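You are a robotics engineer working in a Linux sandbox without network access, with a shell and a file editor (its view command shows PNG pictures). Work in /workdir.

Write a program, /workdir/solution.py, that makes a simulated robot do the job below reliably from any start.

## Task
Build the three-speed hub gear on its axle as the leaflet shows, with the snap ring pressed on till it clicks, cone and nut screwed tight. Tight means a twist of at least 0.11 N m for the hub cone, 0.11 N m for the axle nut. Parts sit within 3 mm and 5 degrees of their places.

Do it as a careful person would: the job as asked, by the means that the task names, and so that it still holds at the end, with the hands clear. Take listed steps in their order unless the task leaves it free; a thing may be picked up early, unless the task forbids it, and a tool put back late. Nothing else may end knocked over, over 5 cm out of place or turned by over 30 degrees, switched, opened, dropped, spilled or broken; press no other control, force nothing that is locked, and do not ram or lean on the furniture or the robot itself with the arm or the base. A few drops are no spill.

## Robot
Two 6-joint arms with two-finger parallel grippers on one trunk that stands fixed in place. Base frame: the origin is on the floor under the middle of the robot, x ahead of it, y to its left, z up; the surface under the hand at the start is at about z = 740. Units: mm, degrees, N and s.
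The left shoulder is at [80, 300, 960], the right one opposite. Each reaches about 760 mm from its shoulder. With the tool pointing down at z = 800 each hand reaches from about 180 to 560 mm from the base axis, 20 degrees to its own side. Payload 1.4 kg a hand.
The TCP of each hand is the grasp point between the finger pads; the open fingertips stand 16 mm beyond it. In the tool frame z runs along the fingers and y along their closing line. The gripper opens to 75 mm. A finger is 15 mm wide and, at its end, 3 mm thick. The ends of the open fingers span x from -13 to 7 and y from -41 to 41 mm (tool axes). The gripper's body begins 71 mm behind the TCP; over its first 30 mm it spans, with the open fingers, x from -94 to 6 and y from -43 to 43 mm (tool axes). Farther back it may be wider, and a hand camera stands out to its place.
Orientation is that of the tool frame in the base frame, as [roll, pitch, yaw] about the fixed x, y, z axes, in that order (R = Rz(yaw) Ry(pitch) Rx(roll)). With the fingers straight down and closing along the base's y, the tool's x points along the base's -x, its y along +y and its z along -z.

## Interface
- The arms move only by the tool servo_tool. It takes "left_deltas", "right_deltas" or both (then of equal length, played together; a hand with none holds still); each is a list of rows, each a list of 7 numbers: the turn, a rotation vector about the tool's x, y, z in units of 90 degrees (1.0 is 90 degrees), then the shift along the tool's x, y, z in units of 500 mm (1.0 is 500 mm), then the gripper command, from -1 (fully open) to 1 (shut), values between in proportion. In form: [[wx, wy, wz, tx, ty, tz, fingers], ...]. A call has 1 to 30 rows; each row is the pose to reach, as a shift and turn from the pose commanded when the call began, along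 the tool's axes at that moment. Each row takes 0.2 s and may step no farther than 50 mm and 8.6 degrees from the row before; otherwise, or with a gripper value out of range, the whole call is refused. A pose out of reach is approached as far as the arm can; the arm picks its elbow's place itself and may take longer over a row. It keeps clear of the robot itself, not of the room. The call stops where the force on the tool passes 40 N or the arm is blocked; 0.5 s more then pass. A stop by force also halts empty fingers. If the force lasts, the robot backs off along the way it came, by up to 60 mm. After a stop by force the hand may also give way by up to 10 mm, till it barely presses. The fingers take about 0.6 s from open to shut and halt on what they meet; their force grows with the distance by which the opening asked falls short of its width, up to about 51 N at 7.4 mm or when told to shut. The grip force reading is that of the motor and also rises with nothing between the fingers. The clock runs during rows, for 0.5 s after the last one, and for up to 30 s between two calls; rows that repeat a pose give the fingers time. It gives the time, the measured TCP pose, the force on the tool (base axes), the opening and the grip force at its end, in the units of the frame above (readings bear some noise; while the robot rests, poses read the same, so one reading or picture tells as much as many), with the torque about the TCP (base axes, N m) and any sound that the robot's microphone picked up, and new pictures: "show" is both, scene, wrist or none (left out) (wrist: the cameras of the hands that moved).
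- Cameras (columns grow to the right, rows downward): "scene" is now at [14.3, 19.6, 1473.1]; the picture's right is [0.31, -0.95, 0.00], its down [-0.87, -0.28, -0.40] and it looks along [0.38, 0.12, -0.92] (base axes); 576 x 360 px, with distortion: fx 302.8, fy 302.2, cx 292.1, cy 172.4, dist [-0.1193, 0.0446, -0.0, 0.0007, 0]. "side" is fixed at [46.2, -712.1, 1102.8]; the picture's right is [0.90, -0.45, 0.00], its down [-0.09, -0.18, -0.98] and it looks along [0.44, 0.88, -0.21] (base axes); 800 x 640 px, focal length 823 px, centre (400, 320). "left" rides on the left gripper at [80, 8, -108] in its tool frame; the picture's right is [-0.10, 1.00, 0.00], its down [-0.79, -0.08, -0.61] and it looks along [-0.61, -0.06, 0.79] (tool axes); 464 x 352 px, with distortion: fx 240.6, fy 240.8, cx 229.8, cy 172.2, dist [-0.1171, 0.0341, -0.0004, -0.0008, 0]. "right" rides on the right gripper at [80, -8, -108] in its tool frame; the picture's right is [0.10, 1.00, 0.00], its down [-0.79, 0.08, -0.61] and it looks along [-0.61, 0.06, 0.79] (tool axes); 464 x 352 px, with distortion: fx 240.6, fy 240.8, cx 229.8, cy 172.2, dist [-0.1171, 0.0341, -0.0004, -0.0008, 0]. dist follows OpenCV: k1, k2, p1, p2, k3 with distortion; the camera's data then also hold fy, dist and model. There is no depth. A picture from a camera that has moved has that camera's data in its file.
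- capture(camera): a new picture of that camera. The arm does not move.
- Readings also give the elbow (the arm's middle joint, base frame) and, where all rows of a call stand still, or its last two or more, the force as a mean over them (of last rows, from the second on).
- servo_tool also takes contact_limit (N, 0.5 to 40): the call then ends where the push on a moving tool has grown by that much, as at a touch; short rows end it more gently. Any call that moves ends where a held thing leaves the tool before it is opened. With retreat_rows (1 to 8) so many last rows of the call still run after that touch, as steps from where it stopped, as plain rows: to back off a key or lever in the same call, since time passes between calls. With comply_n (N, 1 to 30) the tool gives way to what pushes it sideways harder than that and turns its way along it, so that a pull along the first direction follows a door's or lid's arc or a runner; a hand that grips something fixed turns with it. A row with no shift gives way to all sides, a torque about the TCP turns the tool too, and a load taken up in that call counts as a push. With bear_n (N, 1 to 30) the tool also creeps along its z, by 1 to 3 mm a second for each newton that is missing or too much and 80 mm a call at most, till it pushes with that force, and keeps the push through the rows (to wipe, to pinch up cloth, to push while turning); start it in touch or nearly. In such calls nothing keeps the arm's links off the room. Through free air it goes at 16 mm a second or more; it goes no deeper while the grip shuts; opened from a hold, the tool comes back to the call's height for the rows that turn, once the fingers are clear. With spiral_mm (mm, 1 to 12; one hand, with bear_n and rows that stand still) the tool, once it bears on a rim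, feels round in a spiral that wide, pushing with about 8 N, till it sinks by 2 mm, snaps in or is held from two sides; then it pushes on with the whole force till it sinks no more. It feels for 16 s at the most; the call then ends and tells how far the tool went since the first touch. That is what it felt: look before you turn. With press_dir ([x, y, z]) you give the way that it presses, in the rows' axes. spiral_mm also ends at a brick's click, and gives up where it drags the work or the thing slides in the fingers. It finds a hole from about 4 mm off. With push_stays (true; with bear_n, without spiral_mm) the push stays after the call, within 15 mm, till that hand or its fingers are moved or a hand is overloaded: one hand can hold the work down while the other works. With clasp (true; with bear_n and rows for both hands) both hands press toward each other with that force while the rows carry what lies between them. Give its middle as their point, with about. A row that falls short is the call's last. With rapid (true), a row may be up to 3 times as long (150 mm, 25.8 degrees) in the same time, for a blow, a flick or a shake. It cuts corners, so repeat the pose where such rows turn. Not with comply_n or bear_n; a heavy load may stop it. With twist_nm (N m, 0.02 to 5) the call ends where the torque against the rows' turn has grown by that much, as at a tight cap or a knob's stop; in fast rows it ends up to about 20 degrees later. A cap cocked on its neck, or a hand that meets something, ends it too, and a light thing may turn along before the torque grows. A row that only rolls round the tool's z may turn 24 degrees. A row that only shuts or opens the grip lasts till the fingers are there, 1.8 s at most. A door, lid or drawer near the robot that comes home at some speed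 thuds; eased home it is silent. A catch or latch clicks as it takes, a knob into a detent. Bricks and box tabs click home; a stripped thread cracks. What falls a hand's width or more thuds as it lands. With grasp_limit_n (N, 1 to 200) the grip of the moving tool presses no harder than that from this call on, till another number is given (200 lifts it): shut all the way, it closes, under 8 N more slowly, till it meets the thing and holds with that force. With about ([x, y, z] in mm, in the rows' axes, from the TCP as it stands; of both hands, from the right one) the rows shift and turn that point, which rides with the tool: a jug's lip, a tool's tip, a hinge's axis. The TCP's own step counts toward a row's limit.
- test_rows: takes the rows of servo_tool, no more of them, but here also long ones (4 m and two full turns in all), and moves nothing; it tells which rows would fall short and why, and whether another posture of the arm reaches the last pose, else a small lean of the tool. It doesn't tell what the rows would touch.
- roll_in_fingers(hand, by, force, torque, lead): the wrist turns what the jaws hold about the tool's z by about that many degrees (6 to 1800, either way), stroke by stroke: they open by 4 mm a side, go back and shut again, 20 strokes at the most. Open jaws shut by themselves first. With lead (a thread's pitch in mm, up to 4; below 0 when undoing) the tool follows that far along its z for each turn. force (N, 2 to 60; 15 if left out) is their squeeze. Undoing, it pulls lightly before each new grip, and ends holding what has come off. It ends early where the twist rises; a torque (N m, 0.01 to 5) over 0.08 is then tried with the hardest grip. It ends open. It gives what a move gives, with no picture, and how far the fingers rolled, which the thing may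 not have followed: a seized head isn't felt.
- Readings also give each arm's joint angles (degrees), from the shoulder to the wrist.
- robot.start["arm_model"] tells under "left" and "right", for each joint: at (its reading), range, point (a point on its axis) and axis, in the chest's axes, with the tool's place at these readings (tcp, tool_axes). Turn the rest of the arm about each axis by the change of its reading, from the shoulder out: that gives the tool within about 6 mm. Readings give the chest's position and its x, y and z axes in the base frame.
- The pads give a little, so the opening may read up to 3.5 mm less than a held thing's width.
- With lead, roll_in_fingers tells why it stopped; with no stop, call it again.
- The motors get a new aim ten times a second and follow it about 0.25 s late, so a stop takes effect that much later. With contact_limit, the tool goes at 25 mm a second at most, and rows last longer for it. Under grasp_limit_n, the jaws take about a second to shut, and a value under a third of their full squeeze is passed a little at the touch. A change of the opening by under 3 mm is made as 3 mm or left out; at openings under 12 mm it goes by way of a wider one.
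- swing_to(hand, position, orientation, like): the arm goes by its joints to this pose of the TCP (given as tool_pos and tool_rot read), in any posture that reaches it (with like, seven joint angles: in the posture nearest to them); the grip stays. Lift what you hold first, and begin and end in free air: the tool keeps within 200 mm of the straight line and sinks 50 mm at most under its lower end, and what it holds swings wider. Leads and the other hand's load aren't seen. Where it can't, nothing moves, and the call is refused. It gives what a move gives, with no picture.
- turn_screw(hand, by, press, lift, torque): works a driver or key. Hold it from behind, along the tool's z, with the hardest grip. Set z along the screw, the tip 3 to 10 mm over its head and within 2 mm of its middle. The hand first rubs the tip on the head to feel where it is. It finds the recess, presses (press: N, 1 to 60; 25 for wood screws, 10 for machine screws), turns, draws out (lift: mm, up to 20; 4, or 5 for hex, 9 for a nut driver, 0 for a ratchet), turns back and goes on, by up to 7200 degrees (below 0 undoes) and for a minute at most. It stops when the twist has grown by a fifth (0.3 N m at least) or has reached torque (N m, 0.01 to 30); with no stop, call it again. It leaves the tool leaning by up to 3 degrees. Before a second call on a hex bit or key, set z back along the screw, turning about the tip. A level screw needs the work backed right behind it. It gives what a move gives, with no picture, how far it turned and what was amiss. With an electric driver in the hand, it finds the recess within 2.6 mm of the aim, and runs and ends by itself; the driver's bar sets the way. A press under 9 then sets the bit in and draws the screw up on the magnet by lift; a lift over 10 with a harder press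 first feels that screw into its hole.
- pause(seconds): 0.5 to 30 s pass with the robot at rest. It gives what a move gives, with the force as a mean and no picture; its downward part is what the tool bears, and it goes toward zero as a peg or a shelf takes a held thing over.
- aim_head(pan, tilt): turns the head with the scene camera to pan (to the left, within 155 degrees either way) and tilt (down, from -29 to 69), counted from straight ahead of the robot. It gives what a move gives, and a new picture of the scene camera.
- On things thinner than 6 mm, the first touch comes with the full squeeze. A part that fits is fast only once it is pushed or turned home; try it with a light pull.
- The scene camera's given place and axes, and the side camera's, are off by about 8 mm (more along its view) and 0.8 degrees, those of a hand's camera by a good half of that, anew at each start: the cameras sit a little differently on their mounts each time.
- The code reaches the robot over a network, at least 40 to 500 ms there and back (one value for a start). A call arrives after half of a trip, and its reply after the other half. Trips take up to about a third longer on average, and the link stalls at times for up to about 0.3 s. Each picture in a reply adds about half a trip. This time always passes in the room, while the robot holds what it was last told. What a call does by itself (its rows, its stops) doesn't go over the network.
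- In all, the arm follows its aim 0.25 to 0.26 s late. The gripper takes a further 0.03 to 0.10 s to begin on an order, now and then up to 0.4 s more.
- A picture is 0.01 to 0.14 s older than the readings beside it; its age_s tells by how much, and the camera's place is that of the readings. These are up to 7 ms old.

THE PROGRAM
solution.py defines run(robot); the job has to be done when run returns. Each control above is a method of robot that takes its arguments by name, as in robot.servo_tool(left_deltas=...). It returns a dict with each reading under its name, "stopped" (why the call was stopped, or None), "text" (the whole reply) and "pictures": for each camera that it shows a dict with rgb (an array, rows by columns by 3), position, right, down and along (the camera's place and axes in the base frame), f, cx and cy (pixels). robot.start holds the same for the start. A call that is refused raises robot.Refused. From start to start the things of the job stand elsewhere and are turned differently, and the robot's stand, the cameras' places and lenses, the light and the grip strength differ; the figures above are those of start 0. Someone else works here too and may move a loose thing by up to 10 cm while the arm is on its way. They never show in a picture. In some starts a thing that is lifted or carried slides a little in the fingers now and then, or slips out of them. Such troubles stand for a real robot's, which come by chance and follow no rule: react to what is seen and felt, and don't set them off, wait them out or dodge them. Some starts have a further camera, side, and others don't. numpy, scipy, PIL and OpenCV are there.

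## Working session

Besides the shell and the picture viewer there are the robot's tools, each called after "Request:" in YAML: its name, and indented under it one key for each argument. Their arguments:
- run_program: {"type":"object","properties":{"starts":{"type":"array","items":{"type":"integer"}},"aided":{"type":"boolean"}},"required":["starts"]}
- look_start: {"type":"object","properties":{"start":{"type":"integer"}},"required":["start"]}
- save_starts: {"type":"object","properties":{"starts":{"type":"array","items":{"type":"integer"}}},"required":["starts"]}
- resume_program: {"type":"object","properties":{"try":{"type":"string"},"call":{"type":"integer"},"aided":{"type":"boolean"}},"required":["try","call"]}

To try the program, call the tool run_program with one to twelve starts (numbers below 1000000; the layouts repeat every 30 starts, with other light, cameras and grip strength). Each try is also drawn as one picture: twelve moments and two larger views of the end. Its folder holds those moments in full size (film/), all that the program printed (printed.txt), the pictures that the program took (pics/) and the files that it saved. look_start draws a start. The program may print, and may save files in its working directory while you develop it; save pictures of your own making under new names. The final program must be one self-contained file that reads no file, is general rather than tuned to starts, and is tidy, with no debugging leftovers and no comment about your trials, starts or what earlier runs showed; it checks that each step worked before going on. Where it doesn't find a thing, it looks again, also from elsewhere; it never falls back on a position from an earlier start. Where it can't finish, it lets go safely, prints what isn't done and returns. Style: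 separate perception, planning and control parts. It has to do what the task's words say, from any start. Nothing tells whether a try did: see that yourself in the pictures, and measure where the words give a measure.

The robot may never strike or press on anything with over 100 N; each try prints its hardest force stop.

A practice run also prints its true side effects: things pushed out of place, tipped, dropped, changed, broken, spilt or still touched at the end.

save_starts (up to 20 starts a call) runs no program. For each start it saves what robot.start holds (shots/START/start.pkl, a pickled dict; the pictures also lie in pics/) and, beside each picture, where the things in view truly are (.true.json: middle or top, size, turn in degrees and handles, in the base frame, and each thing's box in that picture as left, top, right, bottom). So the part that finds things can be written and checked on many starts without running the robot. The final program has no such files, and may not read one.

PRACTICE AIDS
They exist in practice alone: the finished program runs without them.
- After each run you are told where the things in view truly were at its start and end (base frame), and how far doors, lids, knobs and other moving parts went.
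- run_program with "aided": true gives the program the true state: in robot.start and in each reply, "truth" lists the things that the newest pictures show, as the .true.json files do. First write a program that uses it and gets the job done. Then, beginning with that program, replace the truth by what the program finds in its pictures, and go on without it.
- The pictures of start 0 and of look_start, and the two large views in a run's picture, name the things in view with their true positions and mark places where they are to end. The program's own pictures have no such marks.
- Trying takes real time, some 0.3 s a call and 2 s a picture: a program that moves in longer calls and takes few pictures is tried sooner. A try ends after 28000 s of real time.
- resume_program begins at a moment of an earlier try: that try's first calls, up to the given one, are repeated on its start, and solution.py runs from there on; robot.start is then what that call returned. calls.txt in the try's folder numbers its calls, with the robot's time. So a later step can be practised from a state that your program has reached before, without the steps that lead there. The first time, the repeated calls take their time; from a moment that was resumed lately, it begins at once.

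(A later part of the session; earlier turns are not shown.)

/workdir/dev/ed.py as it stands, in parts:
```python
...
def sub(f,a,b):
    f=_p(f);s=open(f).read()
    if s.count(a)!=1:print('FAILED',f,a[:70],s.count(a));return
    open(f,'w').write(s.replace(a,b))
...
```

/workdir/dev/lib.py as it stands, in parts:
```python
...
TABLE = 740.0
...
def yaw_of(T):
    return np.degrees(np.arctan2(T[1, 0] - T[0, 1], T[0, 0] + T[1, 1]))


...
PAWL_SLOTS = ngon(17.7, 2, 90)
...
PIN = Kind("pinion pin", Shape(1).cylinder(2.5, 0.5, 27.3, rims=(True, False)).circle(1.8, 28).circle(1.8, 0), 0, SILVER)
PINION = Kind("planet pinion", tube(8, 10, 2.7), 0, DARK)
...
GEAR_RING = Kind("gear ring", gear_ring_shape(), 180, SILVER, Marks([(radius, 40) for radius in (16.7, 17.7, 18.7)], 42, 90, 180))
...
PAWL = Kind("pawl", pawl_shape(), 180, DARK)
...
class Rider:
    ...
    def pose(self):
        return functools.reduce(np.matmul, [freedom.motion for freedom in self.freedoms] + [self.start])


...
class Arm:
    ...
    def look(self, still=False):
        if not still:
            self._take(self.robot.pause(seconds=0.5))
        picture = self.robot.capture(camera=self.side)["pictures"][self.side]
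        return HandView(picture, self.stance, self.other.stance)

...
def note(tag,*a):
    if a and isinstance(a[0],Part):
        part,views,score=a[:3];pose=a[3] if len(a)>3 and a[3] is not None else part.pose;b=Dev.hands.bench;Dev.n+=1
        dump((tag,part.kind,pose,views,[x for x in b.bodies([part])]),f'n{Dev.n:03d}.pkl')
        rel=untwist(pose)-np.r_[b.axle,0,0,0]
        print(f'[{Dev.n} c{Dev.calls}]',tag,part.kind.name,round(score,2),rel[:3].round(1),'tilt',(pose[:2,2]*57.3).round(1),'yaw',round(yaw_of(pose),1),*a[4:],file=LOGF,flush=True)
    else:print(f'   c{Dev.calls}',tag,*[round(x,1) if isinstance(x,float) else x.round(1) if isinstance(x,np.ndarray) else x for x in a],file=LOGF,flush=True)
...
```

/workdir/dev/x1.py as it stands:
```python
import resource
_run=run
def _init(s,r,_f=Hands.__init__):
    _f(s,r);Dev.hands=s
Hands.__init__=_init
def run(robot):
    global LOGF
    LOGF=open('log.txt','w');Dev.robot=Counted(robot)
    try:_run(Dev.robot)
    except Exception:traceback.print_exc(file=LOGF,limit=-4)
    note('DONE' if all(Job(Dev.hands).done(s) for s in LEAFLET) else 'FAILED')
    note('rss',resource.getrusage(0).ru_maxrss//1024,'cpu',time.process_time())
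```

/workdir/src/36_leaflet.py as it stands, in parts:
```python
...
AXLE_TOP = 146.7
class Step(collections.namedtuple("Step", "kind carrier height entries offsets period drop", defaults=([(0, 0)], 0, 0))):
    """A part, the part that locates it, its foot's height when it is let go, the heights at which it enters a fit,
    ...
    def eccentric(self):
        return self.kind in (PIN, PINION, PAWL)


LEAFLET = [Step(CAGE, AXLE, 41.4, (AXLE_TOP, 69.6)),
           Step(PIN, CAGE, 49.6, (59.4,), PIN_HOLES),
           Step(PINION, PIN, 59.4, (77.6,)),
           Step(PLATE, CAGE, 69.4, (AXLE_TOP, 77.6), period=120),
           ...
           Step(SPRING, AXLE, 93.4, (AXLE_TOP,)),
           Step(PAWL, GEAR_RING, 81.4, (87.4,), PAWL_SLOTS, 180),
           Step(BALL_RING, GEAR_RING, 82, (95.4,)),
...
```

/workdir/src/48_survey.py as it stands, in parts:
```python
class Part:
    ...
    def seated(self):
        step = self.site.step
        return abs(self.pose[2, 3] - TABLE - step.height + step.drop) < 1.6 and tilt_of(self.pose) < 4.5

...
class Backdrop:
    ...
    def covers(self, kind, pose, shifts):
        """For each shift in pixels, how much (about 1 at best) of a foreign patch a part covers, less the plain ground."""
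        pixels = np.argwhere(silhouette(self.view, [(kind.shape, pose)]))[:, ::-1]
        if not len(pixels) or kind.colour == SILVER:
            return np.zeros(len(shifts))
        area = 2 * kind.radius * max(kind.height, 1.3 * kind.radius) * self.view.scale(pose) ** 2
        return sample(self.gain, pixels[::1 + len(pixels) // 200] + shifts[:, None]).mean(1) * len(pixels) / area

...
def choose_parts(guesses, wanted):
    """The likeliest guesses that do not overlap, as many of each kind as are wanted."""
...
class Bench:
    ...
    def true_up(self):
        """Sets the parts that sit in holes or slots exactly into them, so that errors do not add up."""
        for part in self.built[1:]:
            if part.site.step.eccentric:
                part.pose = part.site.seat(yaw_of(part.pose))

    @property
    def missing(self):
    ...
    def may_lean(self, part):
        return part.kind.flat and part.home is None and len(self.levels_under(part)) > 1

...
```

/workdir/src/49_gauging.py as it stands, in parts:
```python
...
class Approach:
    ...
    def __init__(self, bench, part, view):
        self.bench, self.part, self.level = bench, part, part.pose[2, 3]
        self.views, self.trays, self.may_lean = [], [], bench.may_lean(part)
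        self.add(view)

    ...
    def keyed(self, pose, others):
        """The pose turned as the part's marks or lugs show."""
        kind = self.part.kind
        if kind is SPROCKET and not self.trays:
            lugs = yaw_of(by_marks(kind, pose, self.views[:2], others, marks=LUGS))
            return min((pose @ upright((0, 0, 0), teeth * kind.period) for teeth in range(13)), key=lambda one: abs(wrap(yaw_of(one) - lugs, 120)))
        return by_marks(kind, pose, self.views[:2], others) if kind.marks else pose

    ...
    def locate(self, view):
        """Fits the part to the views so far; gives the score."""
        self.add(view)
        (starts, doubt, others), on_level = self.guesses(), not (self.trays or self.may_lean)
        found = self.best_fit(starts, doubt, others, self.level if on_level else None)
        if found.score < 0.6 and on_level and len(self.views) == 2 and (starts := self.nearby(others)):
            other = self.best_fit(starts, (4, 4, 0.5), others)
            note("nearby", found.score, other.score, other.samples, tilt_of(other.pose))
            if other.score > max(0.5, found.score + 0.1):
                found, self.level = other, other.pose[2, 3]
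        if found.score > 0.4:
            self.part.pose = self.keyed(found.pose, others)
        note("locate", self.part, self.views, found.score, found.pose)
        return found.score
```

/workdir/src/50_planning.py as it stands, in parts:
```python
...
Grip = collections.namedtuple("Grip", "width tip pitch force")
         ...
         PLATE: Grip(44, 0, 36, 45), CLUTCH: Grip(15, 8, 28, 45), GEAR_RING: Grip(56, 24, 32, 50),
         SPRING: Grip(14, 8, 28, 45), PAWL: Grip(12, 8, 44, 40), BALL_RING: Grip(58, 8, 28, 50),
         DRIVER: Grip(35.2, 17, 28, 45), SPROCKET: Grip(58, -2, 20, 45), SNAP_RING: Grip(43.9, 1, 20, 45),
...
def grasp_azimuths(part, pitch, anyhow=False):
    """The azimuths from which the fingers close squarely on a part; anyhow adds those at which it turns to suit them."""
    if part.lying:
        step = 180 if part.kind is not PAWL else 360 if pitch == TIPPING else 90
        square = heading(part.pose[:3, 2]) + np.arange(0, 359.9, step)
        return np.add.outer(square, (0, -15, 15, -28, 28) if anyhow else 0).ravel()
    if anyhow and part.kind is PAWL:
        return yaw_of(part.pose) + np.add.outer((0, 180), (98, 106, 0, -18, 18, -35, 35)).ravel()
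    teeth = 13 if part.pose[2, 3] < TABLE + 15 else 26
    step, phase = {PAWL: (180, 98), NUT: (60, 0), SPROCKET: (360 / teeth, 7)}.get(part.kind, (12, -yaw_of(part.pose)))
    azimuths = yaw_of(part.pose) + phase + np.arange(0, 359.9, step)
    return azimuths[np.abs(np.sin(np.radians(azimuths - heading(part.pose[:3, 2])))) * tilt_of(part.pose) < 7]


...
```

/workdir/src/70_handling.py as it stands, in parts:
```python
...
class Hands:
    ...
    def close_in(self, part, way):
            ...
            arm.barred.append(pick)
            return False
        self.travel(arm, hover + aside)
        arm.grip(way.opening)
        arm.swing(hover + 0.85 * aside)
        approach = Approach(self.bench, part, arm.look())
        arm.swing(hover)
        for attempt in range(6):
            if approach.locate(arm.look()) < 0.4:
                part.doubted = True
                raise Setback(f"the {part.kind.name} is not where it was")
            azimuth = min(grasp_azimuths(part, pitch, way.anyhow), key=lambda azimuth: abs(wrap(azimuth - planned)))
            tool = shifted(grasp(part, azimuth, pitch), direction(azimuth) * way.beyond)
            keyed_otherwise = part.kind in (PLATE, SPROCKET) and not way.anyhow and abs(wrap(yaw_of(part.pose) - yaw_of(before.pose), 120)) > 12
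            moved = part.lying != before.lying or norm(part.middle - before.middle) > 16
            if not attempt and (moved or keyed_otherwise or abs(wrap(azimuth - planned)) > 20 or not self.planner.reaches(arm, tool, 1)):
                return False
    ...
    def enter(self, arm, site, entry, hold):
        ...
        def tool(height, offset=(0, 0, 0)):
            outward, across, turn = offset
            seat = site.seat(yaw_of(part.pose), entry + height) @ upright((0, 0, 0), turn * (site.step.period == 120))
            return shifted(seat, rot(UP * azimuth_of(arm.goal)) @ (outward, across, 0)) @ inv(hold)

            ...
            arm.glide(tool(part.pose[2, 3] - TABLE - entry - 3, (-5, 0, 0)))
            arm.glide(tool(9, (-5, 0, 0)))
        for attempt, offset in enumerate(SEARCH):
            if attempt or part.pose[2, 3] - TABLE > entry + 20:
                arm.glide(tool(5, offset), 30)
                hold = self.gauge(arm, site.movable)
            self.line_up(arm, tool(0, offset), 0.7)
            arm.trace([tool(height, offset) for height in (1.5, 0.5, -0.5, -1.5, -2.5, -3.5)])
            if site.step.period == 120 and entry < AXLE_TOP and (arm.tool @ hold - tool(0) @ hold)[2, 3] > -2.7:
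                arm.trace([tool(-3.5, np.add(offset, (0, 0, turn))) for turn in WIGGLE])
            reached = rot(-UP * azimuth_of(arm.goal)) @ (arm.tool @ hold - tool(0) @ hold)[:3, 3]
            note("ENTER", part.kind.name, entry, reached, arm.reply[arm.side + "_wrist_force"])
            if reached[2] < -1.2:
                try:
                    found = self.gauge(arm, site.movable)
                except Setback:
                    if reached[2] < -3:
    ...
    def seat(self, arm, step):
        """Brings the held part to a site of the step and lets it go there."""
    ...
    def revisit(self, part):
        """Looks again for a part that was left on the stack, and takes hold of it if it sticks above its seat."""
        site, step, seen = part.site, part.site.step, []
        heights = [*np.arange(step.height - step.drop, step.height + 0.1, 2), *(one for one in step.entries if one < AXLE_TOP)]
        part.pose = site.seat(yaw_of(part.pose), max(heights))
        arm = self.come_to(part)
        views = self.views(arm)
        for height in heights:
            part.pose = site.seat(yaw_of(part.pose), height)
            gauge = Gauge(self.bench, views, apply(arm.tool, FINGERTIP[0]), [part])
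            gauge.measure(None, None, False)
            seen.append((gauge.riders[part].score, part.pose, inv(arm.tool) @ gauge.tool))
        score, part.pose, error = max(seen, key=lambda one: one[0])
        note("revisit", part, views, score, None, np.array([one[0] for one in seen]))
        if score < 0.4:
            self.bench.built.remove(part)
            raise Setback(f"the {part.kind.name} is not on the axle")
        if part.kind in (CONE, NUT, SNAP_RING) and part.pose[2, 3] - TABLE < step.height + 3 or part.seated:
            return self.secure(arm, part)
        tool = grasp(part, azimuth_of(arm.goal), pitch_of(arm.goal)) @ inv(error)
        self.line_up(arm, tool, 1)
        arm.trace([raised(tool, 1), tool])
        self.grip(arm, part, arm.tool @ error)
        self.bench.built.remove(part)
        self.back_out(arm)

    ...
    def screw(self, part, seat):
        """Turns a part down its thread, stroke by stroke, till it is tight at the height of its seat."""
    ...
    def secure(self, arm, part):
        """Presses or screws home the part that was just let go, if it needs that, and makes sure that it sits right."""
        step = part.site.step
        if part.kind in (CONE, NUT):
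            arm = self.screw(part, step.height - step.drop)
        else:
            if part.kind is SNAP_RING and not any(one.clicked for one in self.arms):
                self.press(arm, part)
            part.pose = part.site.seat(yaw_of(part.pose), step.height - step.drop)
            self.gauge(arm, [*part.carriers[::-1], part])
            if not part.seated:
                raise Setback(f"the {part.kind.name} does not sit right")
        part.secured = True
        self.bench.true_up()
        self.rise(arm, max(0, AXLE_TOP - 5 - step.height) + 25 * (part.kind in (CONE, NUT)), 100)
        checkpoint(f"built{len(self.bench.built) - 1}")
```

```bash
cd /workdir; cat dev/x2.py; cat dev/devkit.py; cat src/32_models*; cat runs/065_start127/log.txt | grep -v "^ *$" | tail -30 | cut -c1-170
```

```text
PH=[90]
_ga=grasp_azimuths
def grasp_azimuths(part,pitch,anyhow=False):
    return yaw_of(part.pose)+PH[0]+np.array([0,180.]) if part.kind is PAWL and not part.lying else _ga(part,pitch,anyhow)
def run(robot):
    h=begin(robot);h.get_acquainted();b=h.bench;pl=h.planner;rng=np.random.default_rng(int(abs(b.axle[1])*100))
    def tru(arm,part):
        T=[t for t in Dev.robot.capture(camera=arm.side)['truth'] if t['name']=='pawl']
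        if not T:return None
        t=min(T,key=lambda t:norm(np.array(t['centre'][:2])-part.middle[:2]));return np.array([*t['centre'],t['yaw'],t['tilt']])
    t0=time.time();n=0
    for part in [p for p in b.loose if p.kind is PAWL and not p.lying]:
        while time.time()-t0<800:
            tip=rng.choice([8,5]);tw=rng.choice([-10,-4,0,4,10]);lat=rng.choice([-2,0,2]);along=rng.choice([-2,0,0,2]);stage=rng.choice([0,1])
            GRIPS[PAWL]=GRIPS[PAWL]._replace(tip=tip);PH[0]=90+tw
            try:
                room=pl.room([part])
                ok=[(c,a,t) for c,a,t in sorted(pl.picks(part,[44,48,38],True),key=lambda o:o[0]) if pl.leeway(a,room,t,28,HOVER)>5]
                if not ok:note('noway');break
                arm=ok[0][1];way=Way(arm,ok[0][2],None,28)
                if not h.close_in(part,way):continue
                tool=shifted(arm.goal,rot(UP*azimuth_of(arm.goal))@(along,lat,0));arm.trace([tool]*3)
                miss=rot(-UP*azimuth_of(tool))@(apply(arm.tool,FINGERTIP[0])-apply(grasp(part,azimuth_of(tool),pitch_of(tool)),FINGERTIP[0]))
                a=tru(arm,part);az=azimuth_of(arm.tool);o1=0
                try:
                    if stage:arm.grip(0,grasp_limit_n=6);o1=arm.opening
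                    arm.grip(0,grasp_limit_n=40)
                except Setback:pass
                o=arm.opening;c=tru(arm,part)
                arm.grip(28)
                if a is not None and c is not None:note('TRIAL',int(tip),int(tw),int(stage),miss,'tw0',float(wrap(az-a[3]-90,180)),'tw1',float(wrap(az-c[3]-90,180)),'tilt',c[4],'move',c[:3]-a[:3],'open',float(o1),float(o))
                h.rise(arm,HOVER)
                d=tru(arm,part)
                if d is not None and a is not None:
                    if d[4]>45:note('FELL');break
                    part.pose=upright(part.pose[:3,3]+np.r_[(d-a)[:2],0],d[3])
            except Setback as e:
                note('SETBACK',str(e));h.back_out(arm);n+=1
                if n>6:break
import pickle,sys,os,time,copyreg,traceback
np.set_printoptions(precision=2,suppress=True,linewidth=200)
NAMED={k:v for k,v in globals().items() if isinstance(v,(Kind,Shape))}
NAMED.update({k+'.shape':v.shape for k,v in list(NAMED.items()) if isinstance(v,Kind)})
NAME_OF={id(v):k for k,v in NAMED.items()}
class Dev: calls=0;robot=None;hands=None;shots=[];n=0;t0=time.time()
class Counted:
    def __init__(s,r):s.r=r;s.start=r.start;s.Refused=r.Refused
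    def __getattr__(s,k):
        def f(**kw):
            try:o=getattr(s.r,k)(**kw)
            except s.Refused as e:print('  REFUSED',k,e,file=LOGF);raise
            Dev.calls+=1
            for key in o:
                if key.startswith(('left hand','right hand')) or key=='stopped' and o[key]:print('  SHORT',Dev.calls,key,o[key],file=LOGF)
            for line in o.get('text','').splitlines():
                if line.strip() and not line.startswith(('left_','right_','clock','chest','head pan','left joints','right joints','stops so far','stopped in')) and k!='capture' and line!='every row is in reach':print('  TEXT',Dev.calls,line[:200],file=LOGF)
            return o
        return f
class P(pickle.Pickler):
    def persistent_id(s,o):
        if isinstance(o,Counted):return 'robot'
        if isinstance(o,type) and globals().get(o.__name__) is o:return 'class '+o.__name__
        return NAME_OF.get(id(o))
    def reducer_override(s,o):
        if isinstance(o,View):return(object.__new__,(type(o),),{k:v for k,v in o.__dict__.items() if k not in('image','slopes','contrast','clear')})
        if isinstance(o,Shape):return(object.__new__,(type(o),),{k:v for k,v in o.__dict__.items() if k not in('cloud','hulls')})
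        return NotImplemented
class U(pickle.Unpickler):
    def persistent_load(s,k):return Dev.robot if k=='robot' else globals()[k[6:]] if k.startswith('class ') else NAMED[k]
def dump(o,f):
    with open(f,'wb') as h:P(h,4).dump(o)
def undump(f):return U(open(f,'rb')).load()
def checkpoint(name,extra=None):
    Dev.hands.extra=extra;Dev.hands.n=Dev.n
    dump((Dev.calls,Dev.hands),f'cp_{name}.pkl');print('checkpoint',name,'call',Dev.calls,'t',round(time.time()-Dev.t0),file=LOGF,flush=True)
LOGF=sys.stdout
def note(tag,*a):
    if a and isinstance(a[0],Part):
        part,views,score=a[:3];pose=a[3] if len(a)>3 and a[3] is not None else part.pose;b=Dev.hands.bench;Dev.n+=1
        dump((tag,part.kind,pose,views,[x for x in b.bodies([part])]),f'n{Dev.n:03d}.pkl')
        rel=untwist(pose)-np.r_[b.axle,0,0,0]
        print(f'[{Dev.n} c{Dev.calls}]',tag,part.kind.name,round(score,2),rel[:3].round(1),'tilt',(pose[:2,2]*57.3).round(1),'yaw',round(yaw_of(pose),1),*a[4:],file=LOGF,flush=True)
    else:print(f'   c{Dev.calls}',tag,*[round(x,1) if isinstance(x,float) else x.round(1) if isinstance(x,np.ndarray) else x for x in a],file=LOGF,flush=True)
def _follow(s,path,*a,_f=Arm.follow,**k):
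    _f(s,path,*a,**k)
    with open('moves.txt','a') as f:print(Dev.calls,s.sign,int(s.load is not None),len(path),*np.r_[s.aim,s.trim,s.lead,s.posture.joints,s.play].round(3),file=f)
Arm.follow=_follow
def _measure(s,*a,_f=Gauge.measure):
    if Dev.robot:dump((s,a),f'g{Dev.n+1:03d}.pkl')
    return _f(s,*a)
Gauge.measure=_measure
Arm.heard=""
def begin(robot,resume=None):
    global LOGF
    LOGF=open('log.txt','w');Dev.robot=Counted(robot)
    if resume:
        Dev.calls,Dev.hands=undump(resume);Dev.n=getattr(Dev.hands,'n',0)
    else:Dev.hands=Hands(Dev.robot)
    return Dev.hands
def _old(s,d):
    s.__dict__.update(d)
    if len(s.errors)==24:s.errors=np.r_[s.errors,np.zeros(6)]
Body.__setstate__=_old
Arm.barred=[];Planner.tried=[];Planner.own_body=Room([(PEDESTAL,np.eye(4))])
CAMERA = (80, 0, -108)


def mirrored(points, opening):
    """Points of one finger (y counted from its pad), placed on both fingers."""
    return [(np.array(points, float) + (0, opening / 2, 0)) * (1, side, 1) for side in (1, -1)]


def finger_outline(opening):
    """The edges of the fingers that the hand's own camera sees."""
    shape = Shape(2)
    for chain in ([(4.87, 0, 16.45), (4.87, 3.34, 16.45), (5.57, 7.77, -11.25), (5.51, 23.16, -48)],
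                  [(5.58, 3.36, -50), (4.87, 0, 16.45), (-5.98, 0, 14.33), (-20.68, 0.5, 0),
                   (-40.42, 1.86, -22), (-56.06, 2.78, -40)]):
        for points in mirrored(chain, opening):
            for start, end in zip(points, points[1:]):
                shape.line(start, end)
    return shape


def box(x, y, z):
    return list(itertools.product(x, y, z))


@functools.lru_cache(maxsize=None)
def hand_shape(opening, with_camera=True):
    """The gripper's bodies in the tool frame."""
    sections = [[(front, inner, z), (front, outer, z), (back, rear, z), (back, inner, z)] for z, front, back, inner, outer, rear in
                ((16.9, 5.24, -5.37, 0, 3.34, 2.72), (-11.25, 5.53, -30.8, 1.3, 7.77, 8.38), (-48, 5.54, -66.1, 3.3, 23.2, 22.4))]
    shape = Outline(2)
    for corners in (sections[0] + sections[1], sections[1] + sections[2], box((-92, 6), (3, 24), (-70, -48))):
        for finger in mirrored(corners, opening):
            shape.solid(finger)
    for tip, middle, root in zip(*(mirrored(section, opening) for section in sections)):
        for start, end in (*zip(tip, np.roll(tip, 1, 0)), *zip(tip, middle), *zip(middle, (middle + root) / 2)):
            shape.line(start, end)
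    shape.solid(box((-94, 6), (-45, 45), (-130, -56)))
    if with_camera:
        shape.solid(apply(frame(CAMERA, rot((0, -37.7, 0))), box((-22, 22), (-30, 30), (-27, 1))))
        shape.solid(box((-25, 90), (-25, 25), (-140, -115))).solid(box((-78, 12), (-35, 35), (-205, -130)))
    return shape


FINGERTIP = np.array([(5.24, 0, 16.9), (-5.37, 0, 16.9)])
FINGER_END = box((-5.37, 5.24), (0, 3.3), (16.9,))
PEDESTAL = Shape().solid(box((-160, 166), (-422, 422), (841, 899)))
KEEP_OUT = Shape().solid(box((0, 185), (-440, 440), (825, 915)))
FIXTURE = (Shape(2.5).prism(rectangle(64, 96), 0, 7.25).prism(rectangle(39.5, 39.5), 7.25, 28.2)
           .cylinder(12.76, 28.2, 40.8).cylinder(8.6, 40.8, 59).cylinder(8.57, 59, 69.6, rims=(False, True))
           .cylinder(4.67, 69.6, 145, rims=(False, False)).circle(3.66, 146.7))
FIXTURE_BASE = Shape().solid(box((-32, 32), (-48, 48), (0, 7.25))).solid(box((-19.7, 19.7), (-19.7, 19.7), (7, 28.2)))
FIXTURE_FITTINGS = Shape().cylinder(12, 28, 70).cylinder(4.7, 70, 147)
for bolt in rectangle(40.1, 74.3):
    FIXTURE.circle(4.9, 11.45, bolt)
    FIXTURE_FITTINGS.cylinder(4.9, 7.25, 11.45, bolt)


[4 c184] locate pawl 0.73 [-8.7 77.9 -0.8] tilt [-0.1 -0. ] yaw -104.6 [0.73]
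   c184 closing in [ 2.2  0.4 46.9]
[5 c188] locate pawl 0.76 [-8.6 77.6 -0. ] tilt [-0.3 -0.1] yaw -104.1 [0.76]
   c188 closing in [-0.3  0.3 15.4]
[6 c191] locate pawl 0.75 [-8.7 77.7 -0.2] tilt [-0.5 -0.2] yaw -103.4 [0.75]
   c191 closing in [ 0.  -0.5  0.5]
   c196 TRIAL 5 10 0 [-0.5 -2.  -0.6] tw0 13.2 tw1 11.2 tilt 0.0 move [ 0. -2.  0.] open 0.0 11.3
[7 c209] locate pawl 0.76 [-7.3 76.2 -1.6] tilt [-0.1 -0.1] yaw -102.2 [0.76]
   c209 closing in [ 0.1  0.1 46.9]
[8 c213] locate pawl 0.77 [-8.5 75.5  0. ] tilt [-0.3 -0.2] yaw -102.0 [0.77]
   c213 closing in [ 1.1  1.4 14.5]
[9 c216] locate pawl 0.78 [-8.4 75.7 -0.1] tilt [-0.5 -0.3] yaw -101.7 [0.78]
   c216 closing in [-0.3  0.2  0.6]
   c221 TRIAL 5 4 0 [-0.3  0.2  0.1] tw0 7.1 tw1 6.1 tilt 1.0 move [0. 0. 0.] open 0.0 11.1
[10 c233] locate pawl 0.66 [-8.5 76.4 -0.9] tilt [-0.1  0.1] yaw -103.3 [0.66]
   c233 closing in [-0.1 -2.9 45.1]
[11 c237] locate pawl 0.68 [-7.9 76.6 -0.5] tilt [-0.2  0.1] yaw -103.3 [0.68]
   c237 closing in [ 0.2 -0.7 15.9]
[12 c240] locate pawl 0.69 [-7.8 76.2 -0.4] tilt [-0.4  0.3] yaw -103.3 [0.69]
   c240 closing in [0.8 0.4 0.8]
   c245 TRIAL 8 -10 0 [ 0.8 -1.5  0.5] tw0 -9.1 tw1 -10.1 tilt 0.0 move [ 0. -1.  0.] open 0.0 10.1
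[13 c257] locate pawl 0.66 [-7.9 75.5 -1. ] tilt [-0.1  0. ] yaw -103.2 [0.66]
   c257 closing in [ 2.1  0.6 46. ]
[14 c261] locate pawl 0.66 [-8.  76.1 -0.2] tilt [-0.2  0.1] yaw -102.8 [0.66]
   c261 closing in [ 0.4 -0.9 15.7]
[15 c264] locate pawl 0.67 [-7.9 75.9 -0.2] tilt [-0.3  0.2] yaw -102.7 [0.67]
   c264 closing in [0.4 0.6 0.3]
   c269 TRIAL 5 -10 0 [ 0.1  1.2 -1. ] tw0 -10.0 tw1 -88.0 tilt 0.0 move [3. 2. 0.] open 0.0 3.6
   c271 noway
   c271 noway
```

```bash
cd /workdir; grep -h TRIAL runs/065_*/log.txt | cut -c1-150; for f in runs/0[3-6]*_start*/log.txt; do grep -H -E "gripped [0-9.]+ (12|5)$" $f | grep -E " 12$" | awk -v f=$f '{printf "%s ", $(NF-1)} END{if(NR)print " <-", f}'; done | sed 's/runs\///;s/\/log.txt//' | tail -50
```

```text
   c172 TRIAL 5 -4 0 [ 1.   0.3 -0.9] tw0 -3.7 tw1 -6.7 tilt 0.0 move [0. 1. 0.] open 0.0 10.3
   c196 TRIAL 5 10 0 [-0.5 -2.  -0.6] tw0 13.2 tw1 11.2 tilt 0.0 move [ 0. -2.  0.] open 0.0 11.3
   c221 TRIAL 5 4 0 [-0.3  0.2  0.1] tw0 7.1 tw1 6.1 tilt 1.0 move [0. 0. 0.] open 0.0 11.1
   c245 TRIAL 8 -10 0 [ 0.8 -1.5  0.5] tw0 -9.1 tw1 -10.1 tilt 0.0 move [ 0. -1.  0.] open 0.0 10.1
   c269 TRIAL 5 -10 0 [ 0.1  1.2 -1. ] tw0 -10.0 tw1 -88.0 tilt 0.0 move [3. 2. 0.] open 0.0 3.6
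   c148 TRIAL 8 10 1 [ 1.4 -0.3  1.8] tw0 6.2 tw1 -88.8 tilt 2.0 move [ 6. -2.  0.] open 0.0 4.0
10.8 10.8  <- 035_start0
10.8 10.8  <- 037_start0
0.0  <- 038_start0
10.8  <- 041_start0
10.6  <- 042_start0
11.0 10.8  <- 043_start0
10.9 10.9  <- 056_start5
11.0 10.8 3.8 10.8  <- 056_start6
10.5 11.0 11.0  <- 057_start39
10.9 10.9 10.7  <- 057_start44
10.8 10.8  <- 057_start49
10.9 10.9 10.9  <- 057_start51
10.9 10.9  <- 057_start53
11.1 11.1  <- 060_start32
10.8  <- 060_start86
11.0 11.0  <- 061_start115
11.1 10.8 10.8  <- 061_start131
10.8  <- 061_start69
3.7 11.5 10.8 10.8 11.2 10.8  <- 061_start90
10.9 0.0 10.9 11.2 10.9 10.9 10.9  <- 061_start97
11.0 11.5 11.0 11.0  <- 064_start120
11.6 11.4 11.4  <- 064_start123
11.1 3.8 10.7  <- 064_start127
11.6 11.4 10.4  <- 064_start129
11.4  <- 064_start146
11.5 11.5 11.4 11.0 11.0 11.2 0.0  <- 064_start148
```

```bash
cd /workdir/dev; cat t24.py; cat tl.py; cat t21.py; cat ed.py; cat lg.py; ls ../runs/06[014]*/survey.pkl | wc -l
```

```text
# stock-taking on saved surveys: t24.py RUNDIR...
from dv import *
import lib
for d in sys.argv[1:]:
    n=int(d.split('start')[1]);f=f'/tmp/s{n}.pkl'
    if not os.path.exists(f):
        views,close,cal=undump(f'../runs/{d}/survey.pkl');refine(cal,close);dump((views,close,cal),f)
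    views,close,cal=undump(f);b=Bench(cal);V=[v.update() for v in views+close];t=time.time()
    G=find_parts(V,b.missing,b.fixture,b.tray,[p.body for p in b.on_tray]);lib.note=lambda *a:0
    C=choose_parts(G,b.missing);S={id(p):s for s,p in G}
    T=[t for t in truth(n%30) if t['name'] in {k.name for k in b.missing}]
    off=np.median([min((p.middle-t['centre'] for p in C if p.kind.name==t['name']),key=norm,default=np.zeros(3)) for t in T],0)
    bad=[t['name'] for t in T if not any(p.kind.name==t['name'] and norm(p.middle-off-t['centre'])<22 and p.lying==(t['tilt']>45) for p in C)]
    rest=[(s,p) for s,p in G if all(norm((p.middle-q.middle)[:2])>0.7*(p.kind.radius+q.kind.radius) for q in C)]
    print(n,len(C),'BAD' if bad else '',bad,'low',[f'{p.kind.name.split()[-1]}:{S[id(p)]:.2f}' for p in C[-3:]],'false',[f'{p.kind.name.split()[-1]}:{s:.2f}' for s,p in sorted(rest,key=lambda g:-g[0])[:2]],round(time.time()-t),flush=True)
# replay the first locate of an approach: tl.py RUNDIR cp n kindname
from dv import *
for a in sys.argv[1:]:
    d,cp,n,x,y=a.split(':');d='../runs/'+d
    _,h=undump(f'{d}/cp_{cp}.pkl');Dev.hands=h;tag,kind,pose,views,bodies=undump(f'{d}/n{int(n):03d}.pkl')
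    b=h.bench;part=min((p for p in b.loose if p.kind is kind),key=lambda p:norm(p.middle[:2]-pose[:2,3]))
    os.chdir('/tmp');t=time.time();A=Approach(b,part,views[0]);A.locate(views[1]);print(part.middle.round(1),part.lying,round(time.time()-t,1));os.chdir('/workdir/dev')
from sim import *
def move(b,part,w):
    part.pose=settled(part.kind,w.place@hold_of(part,w.pick))
    if part in b.on_tray:b.on_tray.remove(part);b.loose.append(part)
for n in map(int,sys.argv[1:]):
    h=world(n);b=h.bench;pl=h.planner;o=[];t=time.time();nm=lambda p:p.kind.name.split()[-1]
    near=[f'{nm(p)}:{norm((p.middle-b.axle)[:2]):.0f}' for p in b.loose if norm((p.middle-b.axle)[:2])<70]
    for k in range(4):
        part=pl.endangered()
        if not part:break
        o.append("e:"+nm(part));move(b,part,pl.detour(part))
    for step in LEAFLET[:11]:
        tries=0
        while b.sites(step):
            site=b.sites(step)[0];parts=[p for p in b.on_tray+b.loose if p.kind is step.kind]
            if not parts:parts=[Part(step.kind,np.eye(4))];b.loose+=parts;put(b,parts[0],site);continue
            part,way=next(((p,w) for p in parts if not p.lying for w in[pl.way(p,site)] if w),(parts[0],None))
            if way is None:
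                try:
                    tries+=1
                    if tries>4:raise Setback()
                    w=pl.detour(part,site);o.append(f'd:{nm(part)}');move(b,part,w);continue
                except Setback:o.append(f'FAIL:{nm(part)}{(part.middle)[:2].round()}')
            put(b,part,site)
    print(n,b.axle[:2].round(),near,o,round(time.time()-t),flush=True)
import os
def _p(f):return '/workdir/'+(f if '/' in f else 'src/'+f)
def sub(f,a,b):
    f=_p(f);s=open(f).read()
    if s.count(a)!=1:print('FAILED',f,a[:70],s.count(a));return
    open(f,'w').write(s.replace(a,b))
def span(f,a,b,new):
    f=_p(f);s=open(f).read()
    if s.count(a)!=1 or (b and b not in s[s.index(a)+1:]):print('FAILED',f,a[:70],s.count(a));return
    i=s.index(a);j=s.index(b,i+1) if b else len(s);open(f,'w').write(s[:i]+new+s[j:])
def add(f,t):open(_p(f),'a').write(t)
#!/usr/bin/env python3
"""lg.py RUNPREFIX : one-screen summary of each try"""
import sys,glob,re
for d in sorted(glob.glob(f'/workdir/runs/{sys.argv[1]}*')):
    try:L=open(d+'/log.txt').read().splitlines()
    except Exception:continue
    built=[l for l in L if l.startswith('checkpoint built')]
    ent={}
    for l in L:
        m=re.search(r'ENTER ([a-z ]+) [\d.]+ \[',l)
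        if m:ent[m[1]]=ent.get(m[1],0)+1
    print('==',d.split('/')[-1],built[-1][11:] if built else '-','DONE' if any(' DONE' in l for l in L) else '', 'enters',' '.join(f'{k.split()[-1]}:{v}' for k,v in ent.items()))
    for l in L:
        if re.search('SETBACK|REFUSED|Error|detour|aside|rss|TEXT|Setback:',l) or 'SHORT' in l and 'torque grew' not in l:print('  ',l.strip()[:150])
18
```

```bash
cd /workdir/dev; cat > /tmp/e.py <<'EOF'
from ed import *
sub('50_planning.py','PAWL: Grip(12, 8, 44, 40)','PAWL: Grip(12, 6, 44, 40)')
sub('50_planning.py','(98, 106, 0, -18, 18, -35, 35)','(93, 103, 0, -18, 18, -35, 35)')
sub('50_planning.py','{PAWL: (180, 98),','{PAWL: (180, 93),')
sub('36_leaflet.py','Step(PAWL, GEAR_RING, 81.4, (87.4,), PAWL_SLOTS, 180)','Step(PAWL, GEAR_RING, 82.9, (87.4,), PAWL_SLOTS, 180, 1.5)')
sub('36_leaflet.py','''        return self.kind in (PIN, PINION, PAWL)
''','''        return self.kind in (PIN, PINION, PAWL)

    @property
    def home(self):
        return self.height - self.drop
''')
sub('48_survey.py','''        step = self.site.step
        return abs(self.pose[2, 3] - TABLE - step.height + step.drop) < 1.6''','''        return abs(self.pose[2, 3] - TABLE - self.site.step.home) < 1.6''')
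sub('48_survey.py','''                part.pose = part.site.seat(yaw_of(part.pose))

    @property''','''                part.pose = part.site.seat(yaw_of(part.pose), part.site.step.home)

    @property''')
sub('70_handling.py','np.arange(step.height - step.drop, step.height + 0.1, 2)','np.arange(step.home, step.height + 0.1, 2)')
sub('70_handling.py','self.screw(part, step.height - step.drop)','self.screw(part, step.home)')
sub('70_handling.py','part.site.seat(yaw_of(part.pose), step.height - step.drop)','part.site.seat(yaw_of(part.pose), step.home)')
sub('70_handling.py','turn * (site.step.period == 120))','turn * bool(site.step.period))')
sub('70_handling.py','if site.step.period == 120 and entry < AXLE_TOP','if site.step.period and entry < AXLE_TOP')
sub('49_gauging.py','''        if found.score > 0.4:
            self.part.pose = self.keyed(found.pose, others)
        note("locate", self.part, self.views, found.score, found.pose)
        return found.score''','''        if len(self.views) == 2 and not self.trays:
            self.credit = 0.15 * np.clip(np.mean([one.covers(self.part.kind, found.pose, np.zeros((1, 2))) for one in self.backdrops]), 0, 1)
        note("locate", self.part, self.views, found.score, found.pose, round(self.credit, 2))
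        if found.score + self.credit < 0.4:
            return False
        self.part.pose = self.keyed(found.pose, others)
        return True''')
sub('49_gauging.py','"""Fits the part to the views so far; gives the score."""','"""Fits the part to the views so far; tells whether its edges, with some credit for its colour, show it there."""')
sub('49_gauging.py','self.views, self.trays, self.may_lean = [], [], bench.may_lean(part)','self.views, self.trays, self.credit, self.may_lean = [], [], 0.0, bench.may_lean(part)')
sub('70_handling.py','if approach.locate(arm.look()) < 0.4:','if not approach.locate(arm.look()):')
sub('dev/t24.py','C=choose_parts(G,b.missing);','C=[p for s,p in choose_parts([g for g in G if g[0]>0.07],b.missing)];')
EOF
./py /tmp/e.py; cd ..; ./build.py x1.py; cd dev; ls ../runs/06[0134]*/survey.pkl | cut -d/ -f3 | tr '\n' ' '; ls /tmp/s*.pkl | head -40 | tr '\n' ' '; grep -n "locate pawl" ../runs/064_start146/log.txt | head; ls ../runs/064_start146/cp_* | tr '\n' ' ' | sed 's/\.\.\/runs\/064_start146\///g'
```

```text
060_start32 060_start86 061_start115 061_start116 061_start118 061_start131 061_start69 061_start90 061_start97 061_start98 064_start120 064_start123 064_start127 064_start128 064_start129 064_start146 064_start147 064_start148 /tmp/s30.pkl /tmp/s32.pkl /tmp/s37.pkl /tmp/s38.pkl /tmp/s39.pkl /tmp/s41.pkl /tmp/s43.pkl /tmp/s44.pkl /tmp/s46.pkl /tmp/s49.pkl /tmp/s51.pkl /tmp/s53.pkl /tmp/s55.pkl /tmp/s58.pkl /tmp/s71.pkl /tmp/s73.pkl /tmp/s76.pkl 271:[83 c824] locate pawl 0.72 [  33.5 -363.7   -0.8] tilt [-0.1 -0. ] yaw 68.2 [0.72]
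273:[84 c830] locate pawl 0.69 [  33.1 -363.8    0.2] tilt [-0.3 -0.1] yaw 70.8 [0.69]
275:[85 c833] locate pawl 0.68 [  32.5 -363.4    0.3] tilt [-0.5 -0.2] yaw 73.6 [0.68]
293:[92 c885] locate pawl 0.2 [ 40.5 -19.2   2.6] tilt [-25.4  51.4] yaw -153.7 [0.2  0.18]
299:[93 c978] locate pawl 0.28 [ 34.3 -11.7   2.5] tilt [ 29.6 -49. ] yaw 31.1 [0.2  0.28]
305:[94 c1071] locate pawl 0.21 [ 44.  -23.2   2.4] tilt [-34.3  45.9] yaw -143.2 [0.21 0.2 ]
cp_built1.pkl cp_built10.pkl cp_built11.pkl cp_built12.pkl cp_built2.pkl cp_built3.pkl cp_built4.pkl cp_built5.pkl cp_built6.pkl cp_built7.pkl cp_built8.pkl cp_built9.pkl cp_over10_732.pkl cp_over11_793.pkl cp_over12_845.pkl cp_over1_173.pkl cp_over2_234.pkl cp_over3_302.pkl cp_over4_373.pkl cp_over5_424.pkl cp_over6_487.pkl cp_over7_555.pkl cp_over8_615.pkl cp_over9_675.pkl cp_recovered1061.pkl cp_recovered1154.pkl cp_recovered1234.pkl cp_recovered1314.pkl cp_recovered968.pkl cp_setback1071.pkl cp_setback1154.pkl cp_setback1234.pkl cp_setback1314.pkl cp_setback885.pkl cp_setback978.pkl cp_survey.pkl 
```

```bash
cd /workdir/dev; (./py t24.py 060_start32 060_start86 061_start115 061_start116 061_start118 061_start131 061_start69 061_start90 061_start97 > /tmp/a.txt 2>&1 &) ; ./py tl.py 064_start146:built12:92:0:0 064_start146:recovered968:93:0:0 064_start146:recovered1061:94:0:0 2>&1 | cut -c1-170; timeout 500 ./py t24.py 061_start98 064_start120 064_start123 064_start127 064_start128 064_start129 064_start146 064_start147 064_start148 > /tmp/b.txt 2>&1; cat /tmp/a.txt /tmp/b.txt | cut -c1-200
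```

```text
   c0 nearby 0.4 0.4 88.6 90.1
[1 c0] locate pawl 0.39 [ 40.1 -15.2   2.4] tilt [  1.5 -57.3] yaw 1.5 0.06
[ 490.6 -140.2  742.4] True 3.6
   c0 nearby 0.3 0.3 105.0 90.1
[2 c0] locate pawl 0.33 [ 41.2 -17.    2.5] tilt [ -3.  -57.2] yaw -3.0 0.08
[ 491.1 -142.   742.5] True 3.6
   c0 nearby 0.4 0.4 108.2 90.1
[3 c0] locate pawl 0.39 [ 41.2 -16.7   2.2] tilt [  0.8 -57.3] yaw 0.8 0.08
[ 491.6 -141.7  742.2] True 3.9
32 13  [] low ['clutch:0.33', 'pawl:0.32', 'pawl:0.25'] false ['driver:0.15', 'cone:0.14'] 26
86 13  [] low ['clutch:0.29', 'pawl:0.25', 'pawl:0.22'] false ['cone:0.14', 'pawl:0.10'] 30
115 13  [] low ['clutch:0.40', 'pawl:0.36', 'pawl:0.20'] false ['cone:0.16', 'cone:0.12'] 33
116 13  [] low ['cone:0.30', 'pawl:0.28', 'pawl:0.23'] false ['ring:0.15', 'driver:0.15'] 25
118 13  [] low ['spring:0.35', 'pawl:0.14', 'pawl:0.09'] false ['cone:0.12', 'driver:0.12'] 36
131 13  [] low ['pinion:0.38', 'clutch:0.35', 'pawl:0.19'] false ['cone:0.15', 'driver:0.12'] 36
69 13  [] low ['ring:0.29', 'pawl:0.25', 'pawl:0.15'] false ['cone:0.12', 'driver:0.11'] 35
90 13  [] low ['driver:0.37', 'pawl:0.36', 'pawl:0.20'] false ['cone:0.16', 'cone:0.13'] 37
98 13  [] low ['nut:0.34', 'pawl:0.17', 'pawl:0.12'] false ['cone:0.15', 'ring:0.10'] 20
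120 13  [] low ['pawl:0.33', 'clutch:0.32', 'pawl:0.21'] false ['cone:0.15', 'driver:0.12'] 33
123 13  [] low ['driver:0.29', 'pawl:0.27', 'pawl:0.24'] false ['driver:0.16', 'cone:0.15'] 26
127 13  [] low ['pawl:0.35', 'pawl:0.28', 'ring:0.26'] false ['cone:0.18', 'cone:0.10'] 28
128 13  [] low ['nut:0.26', 'pawl:0.22', 'pawl:0.15'] false ['cone:0.15', 'cone:0.11'] 20
129 13  [] low ['ring:0.25', 'pawl:0.18', 'pawl:0.15'] false ['cone:0.13', 'pinion:0.11'] 36
146 13  [] low ['cone:0.30', 'pawl:0.22', 'pawl:0.14'] false ['cone:0.14', 'pawl:0.10'] 26
147 13  [] low ['clutch:0.36', 'pawl:0.30', 'pawl:0.25'] false ['cone:0.18', 'ring:0.15'] 27
148 13  [] low ['driver:0.37', 'pawl:0.17', 'pawl:0.15'] false ['driver:0.15', 'cone:0.13'] 33
```

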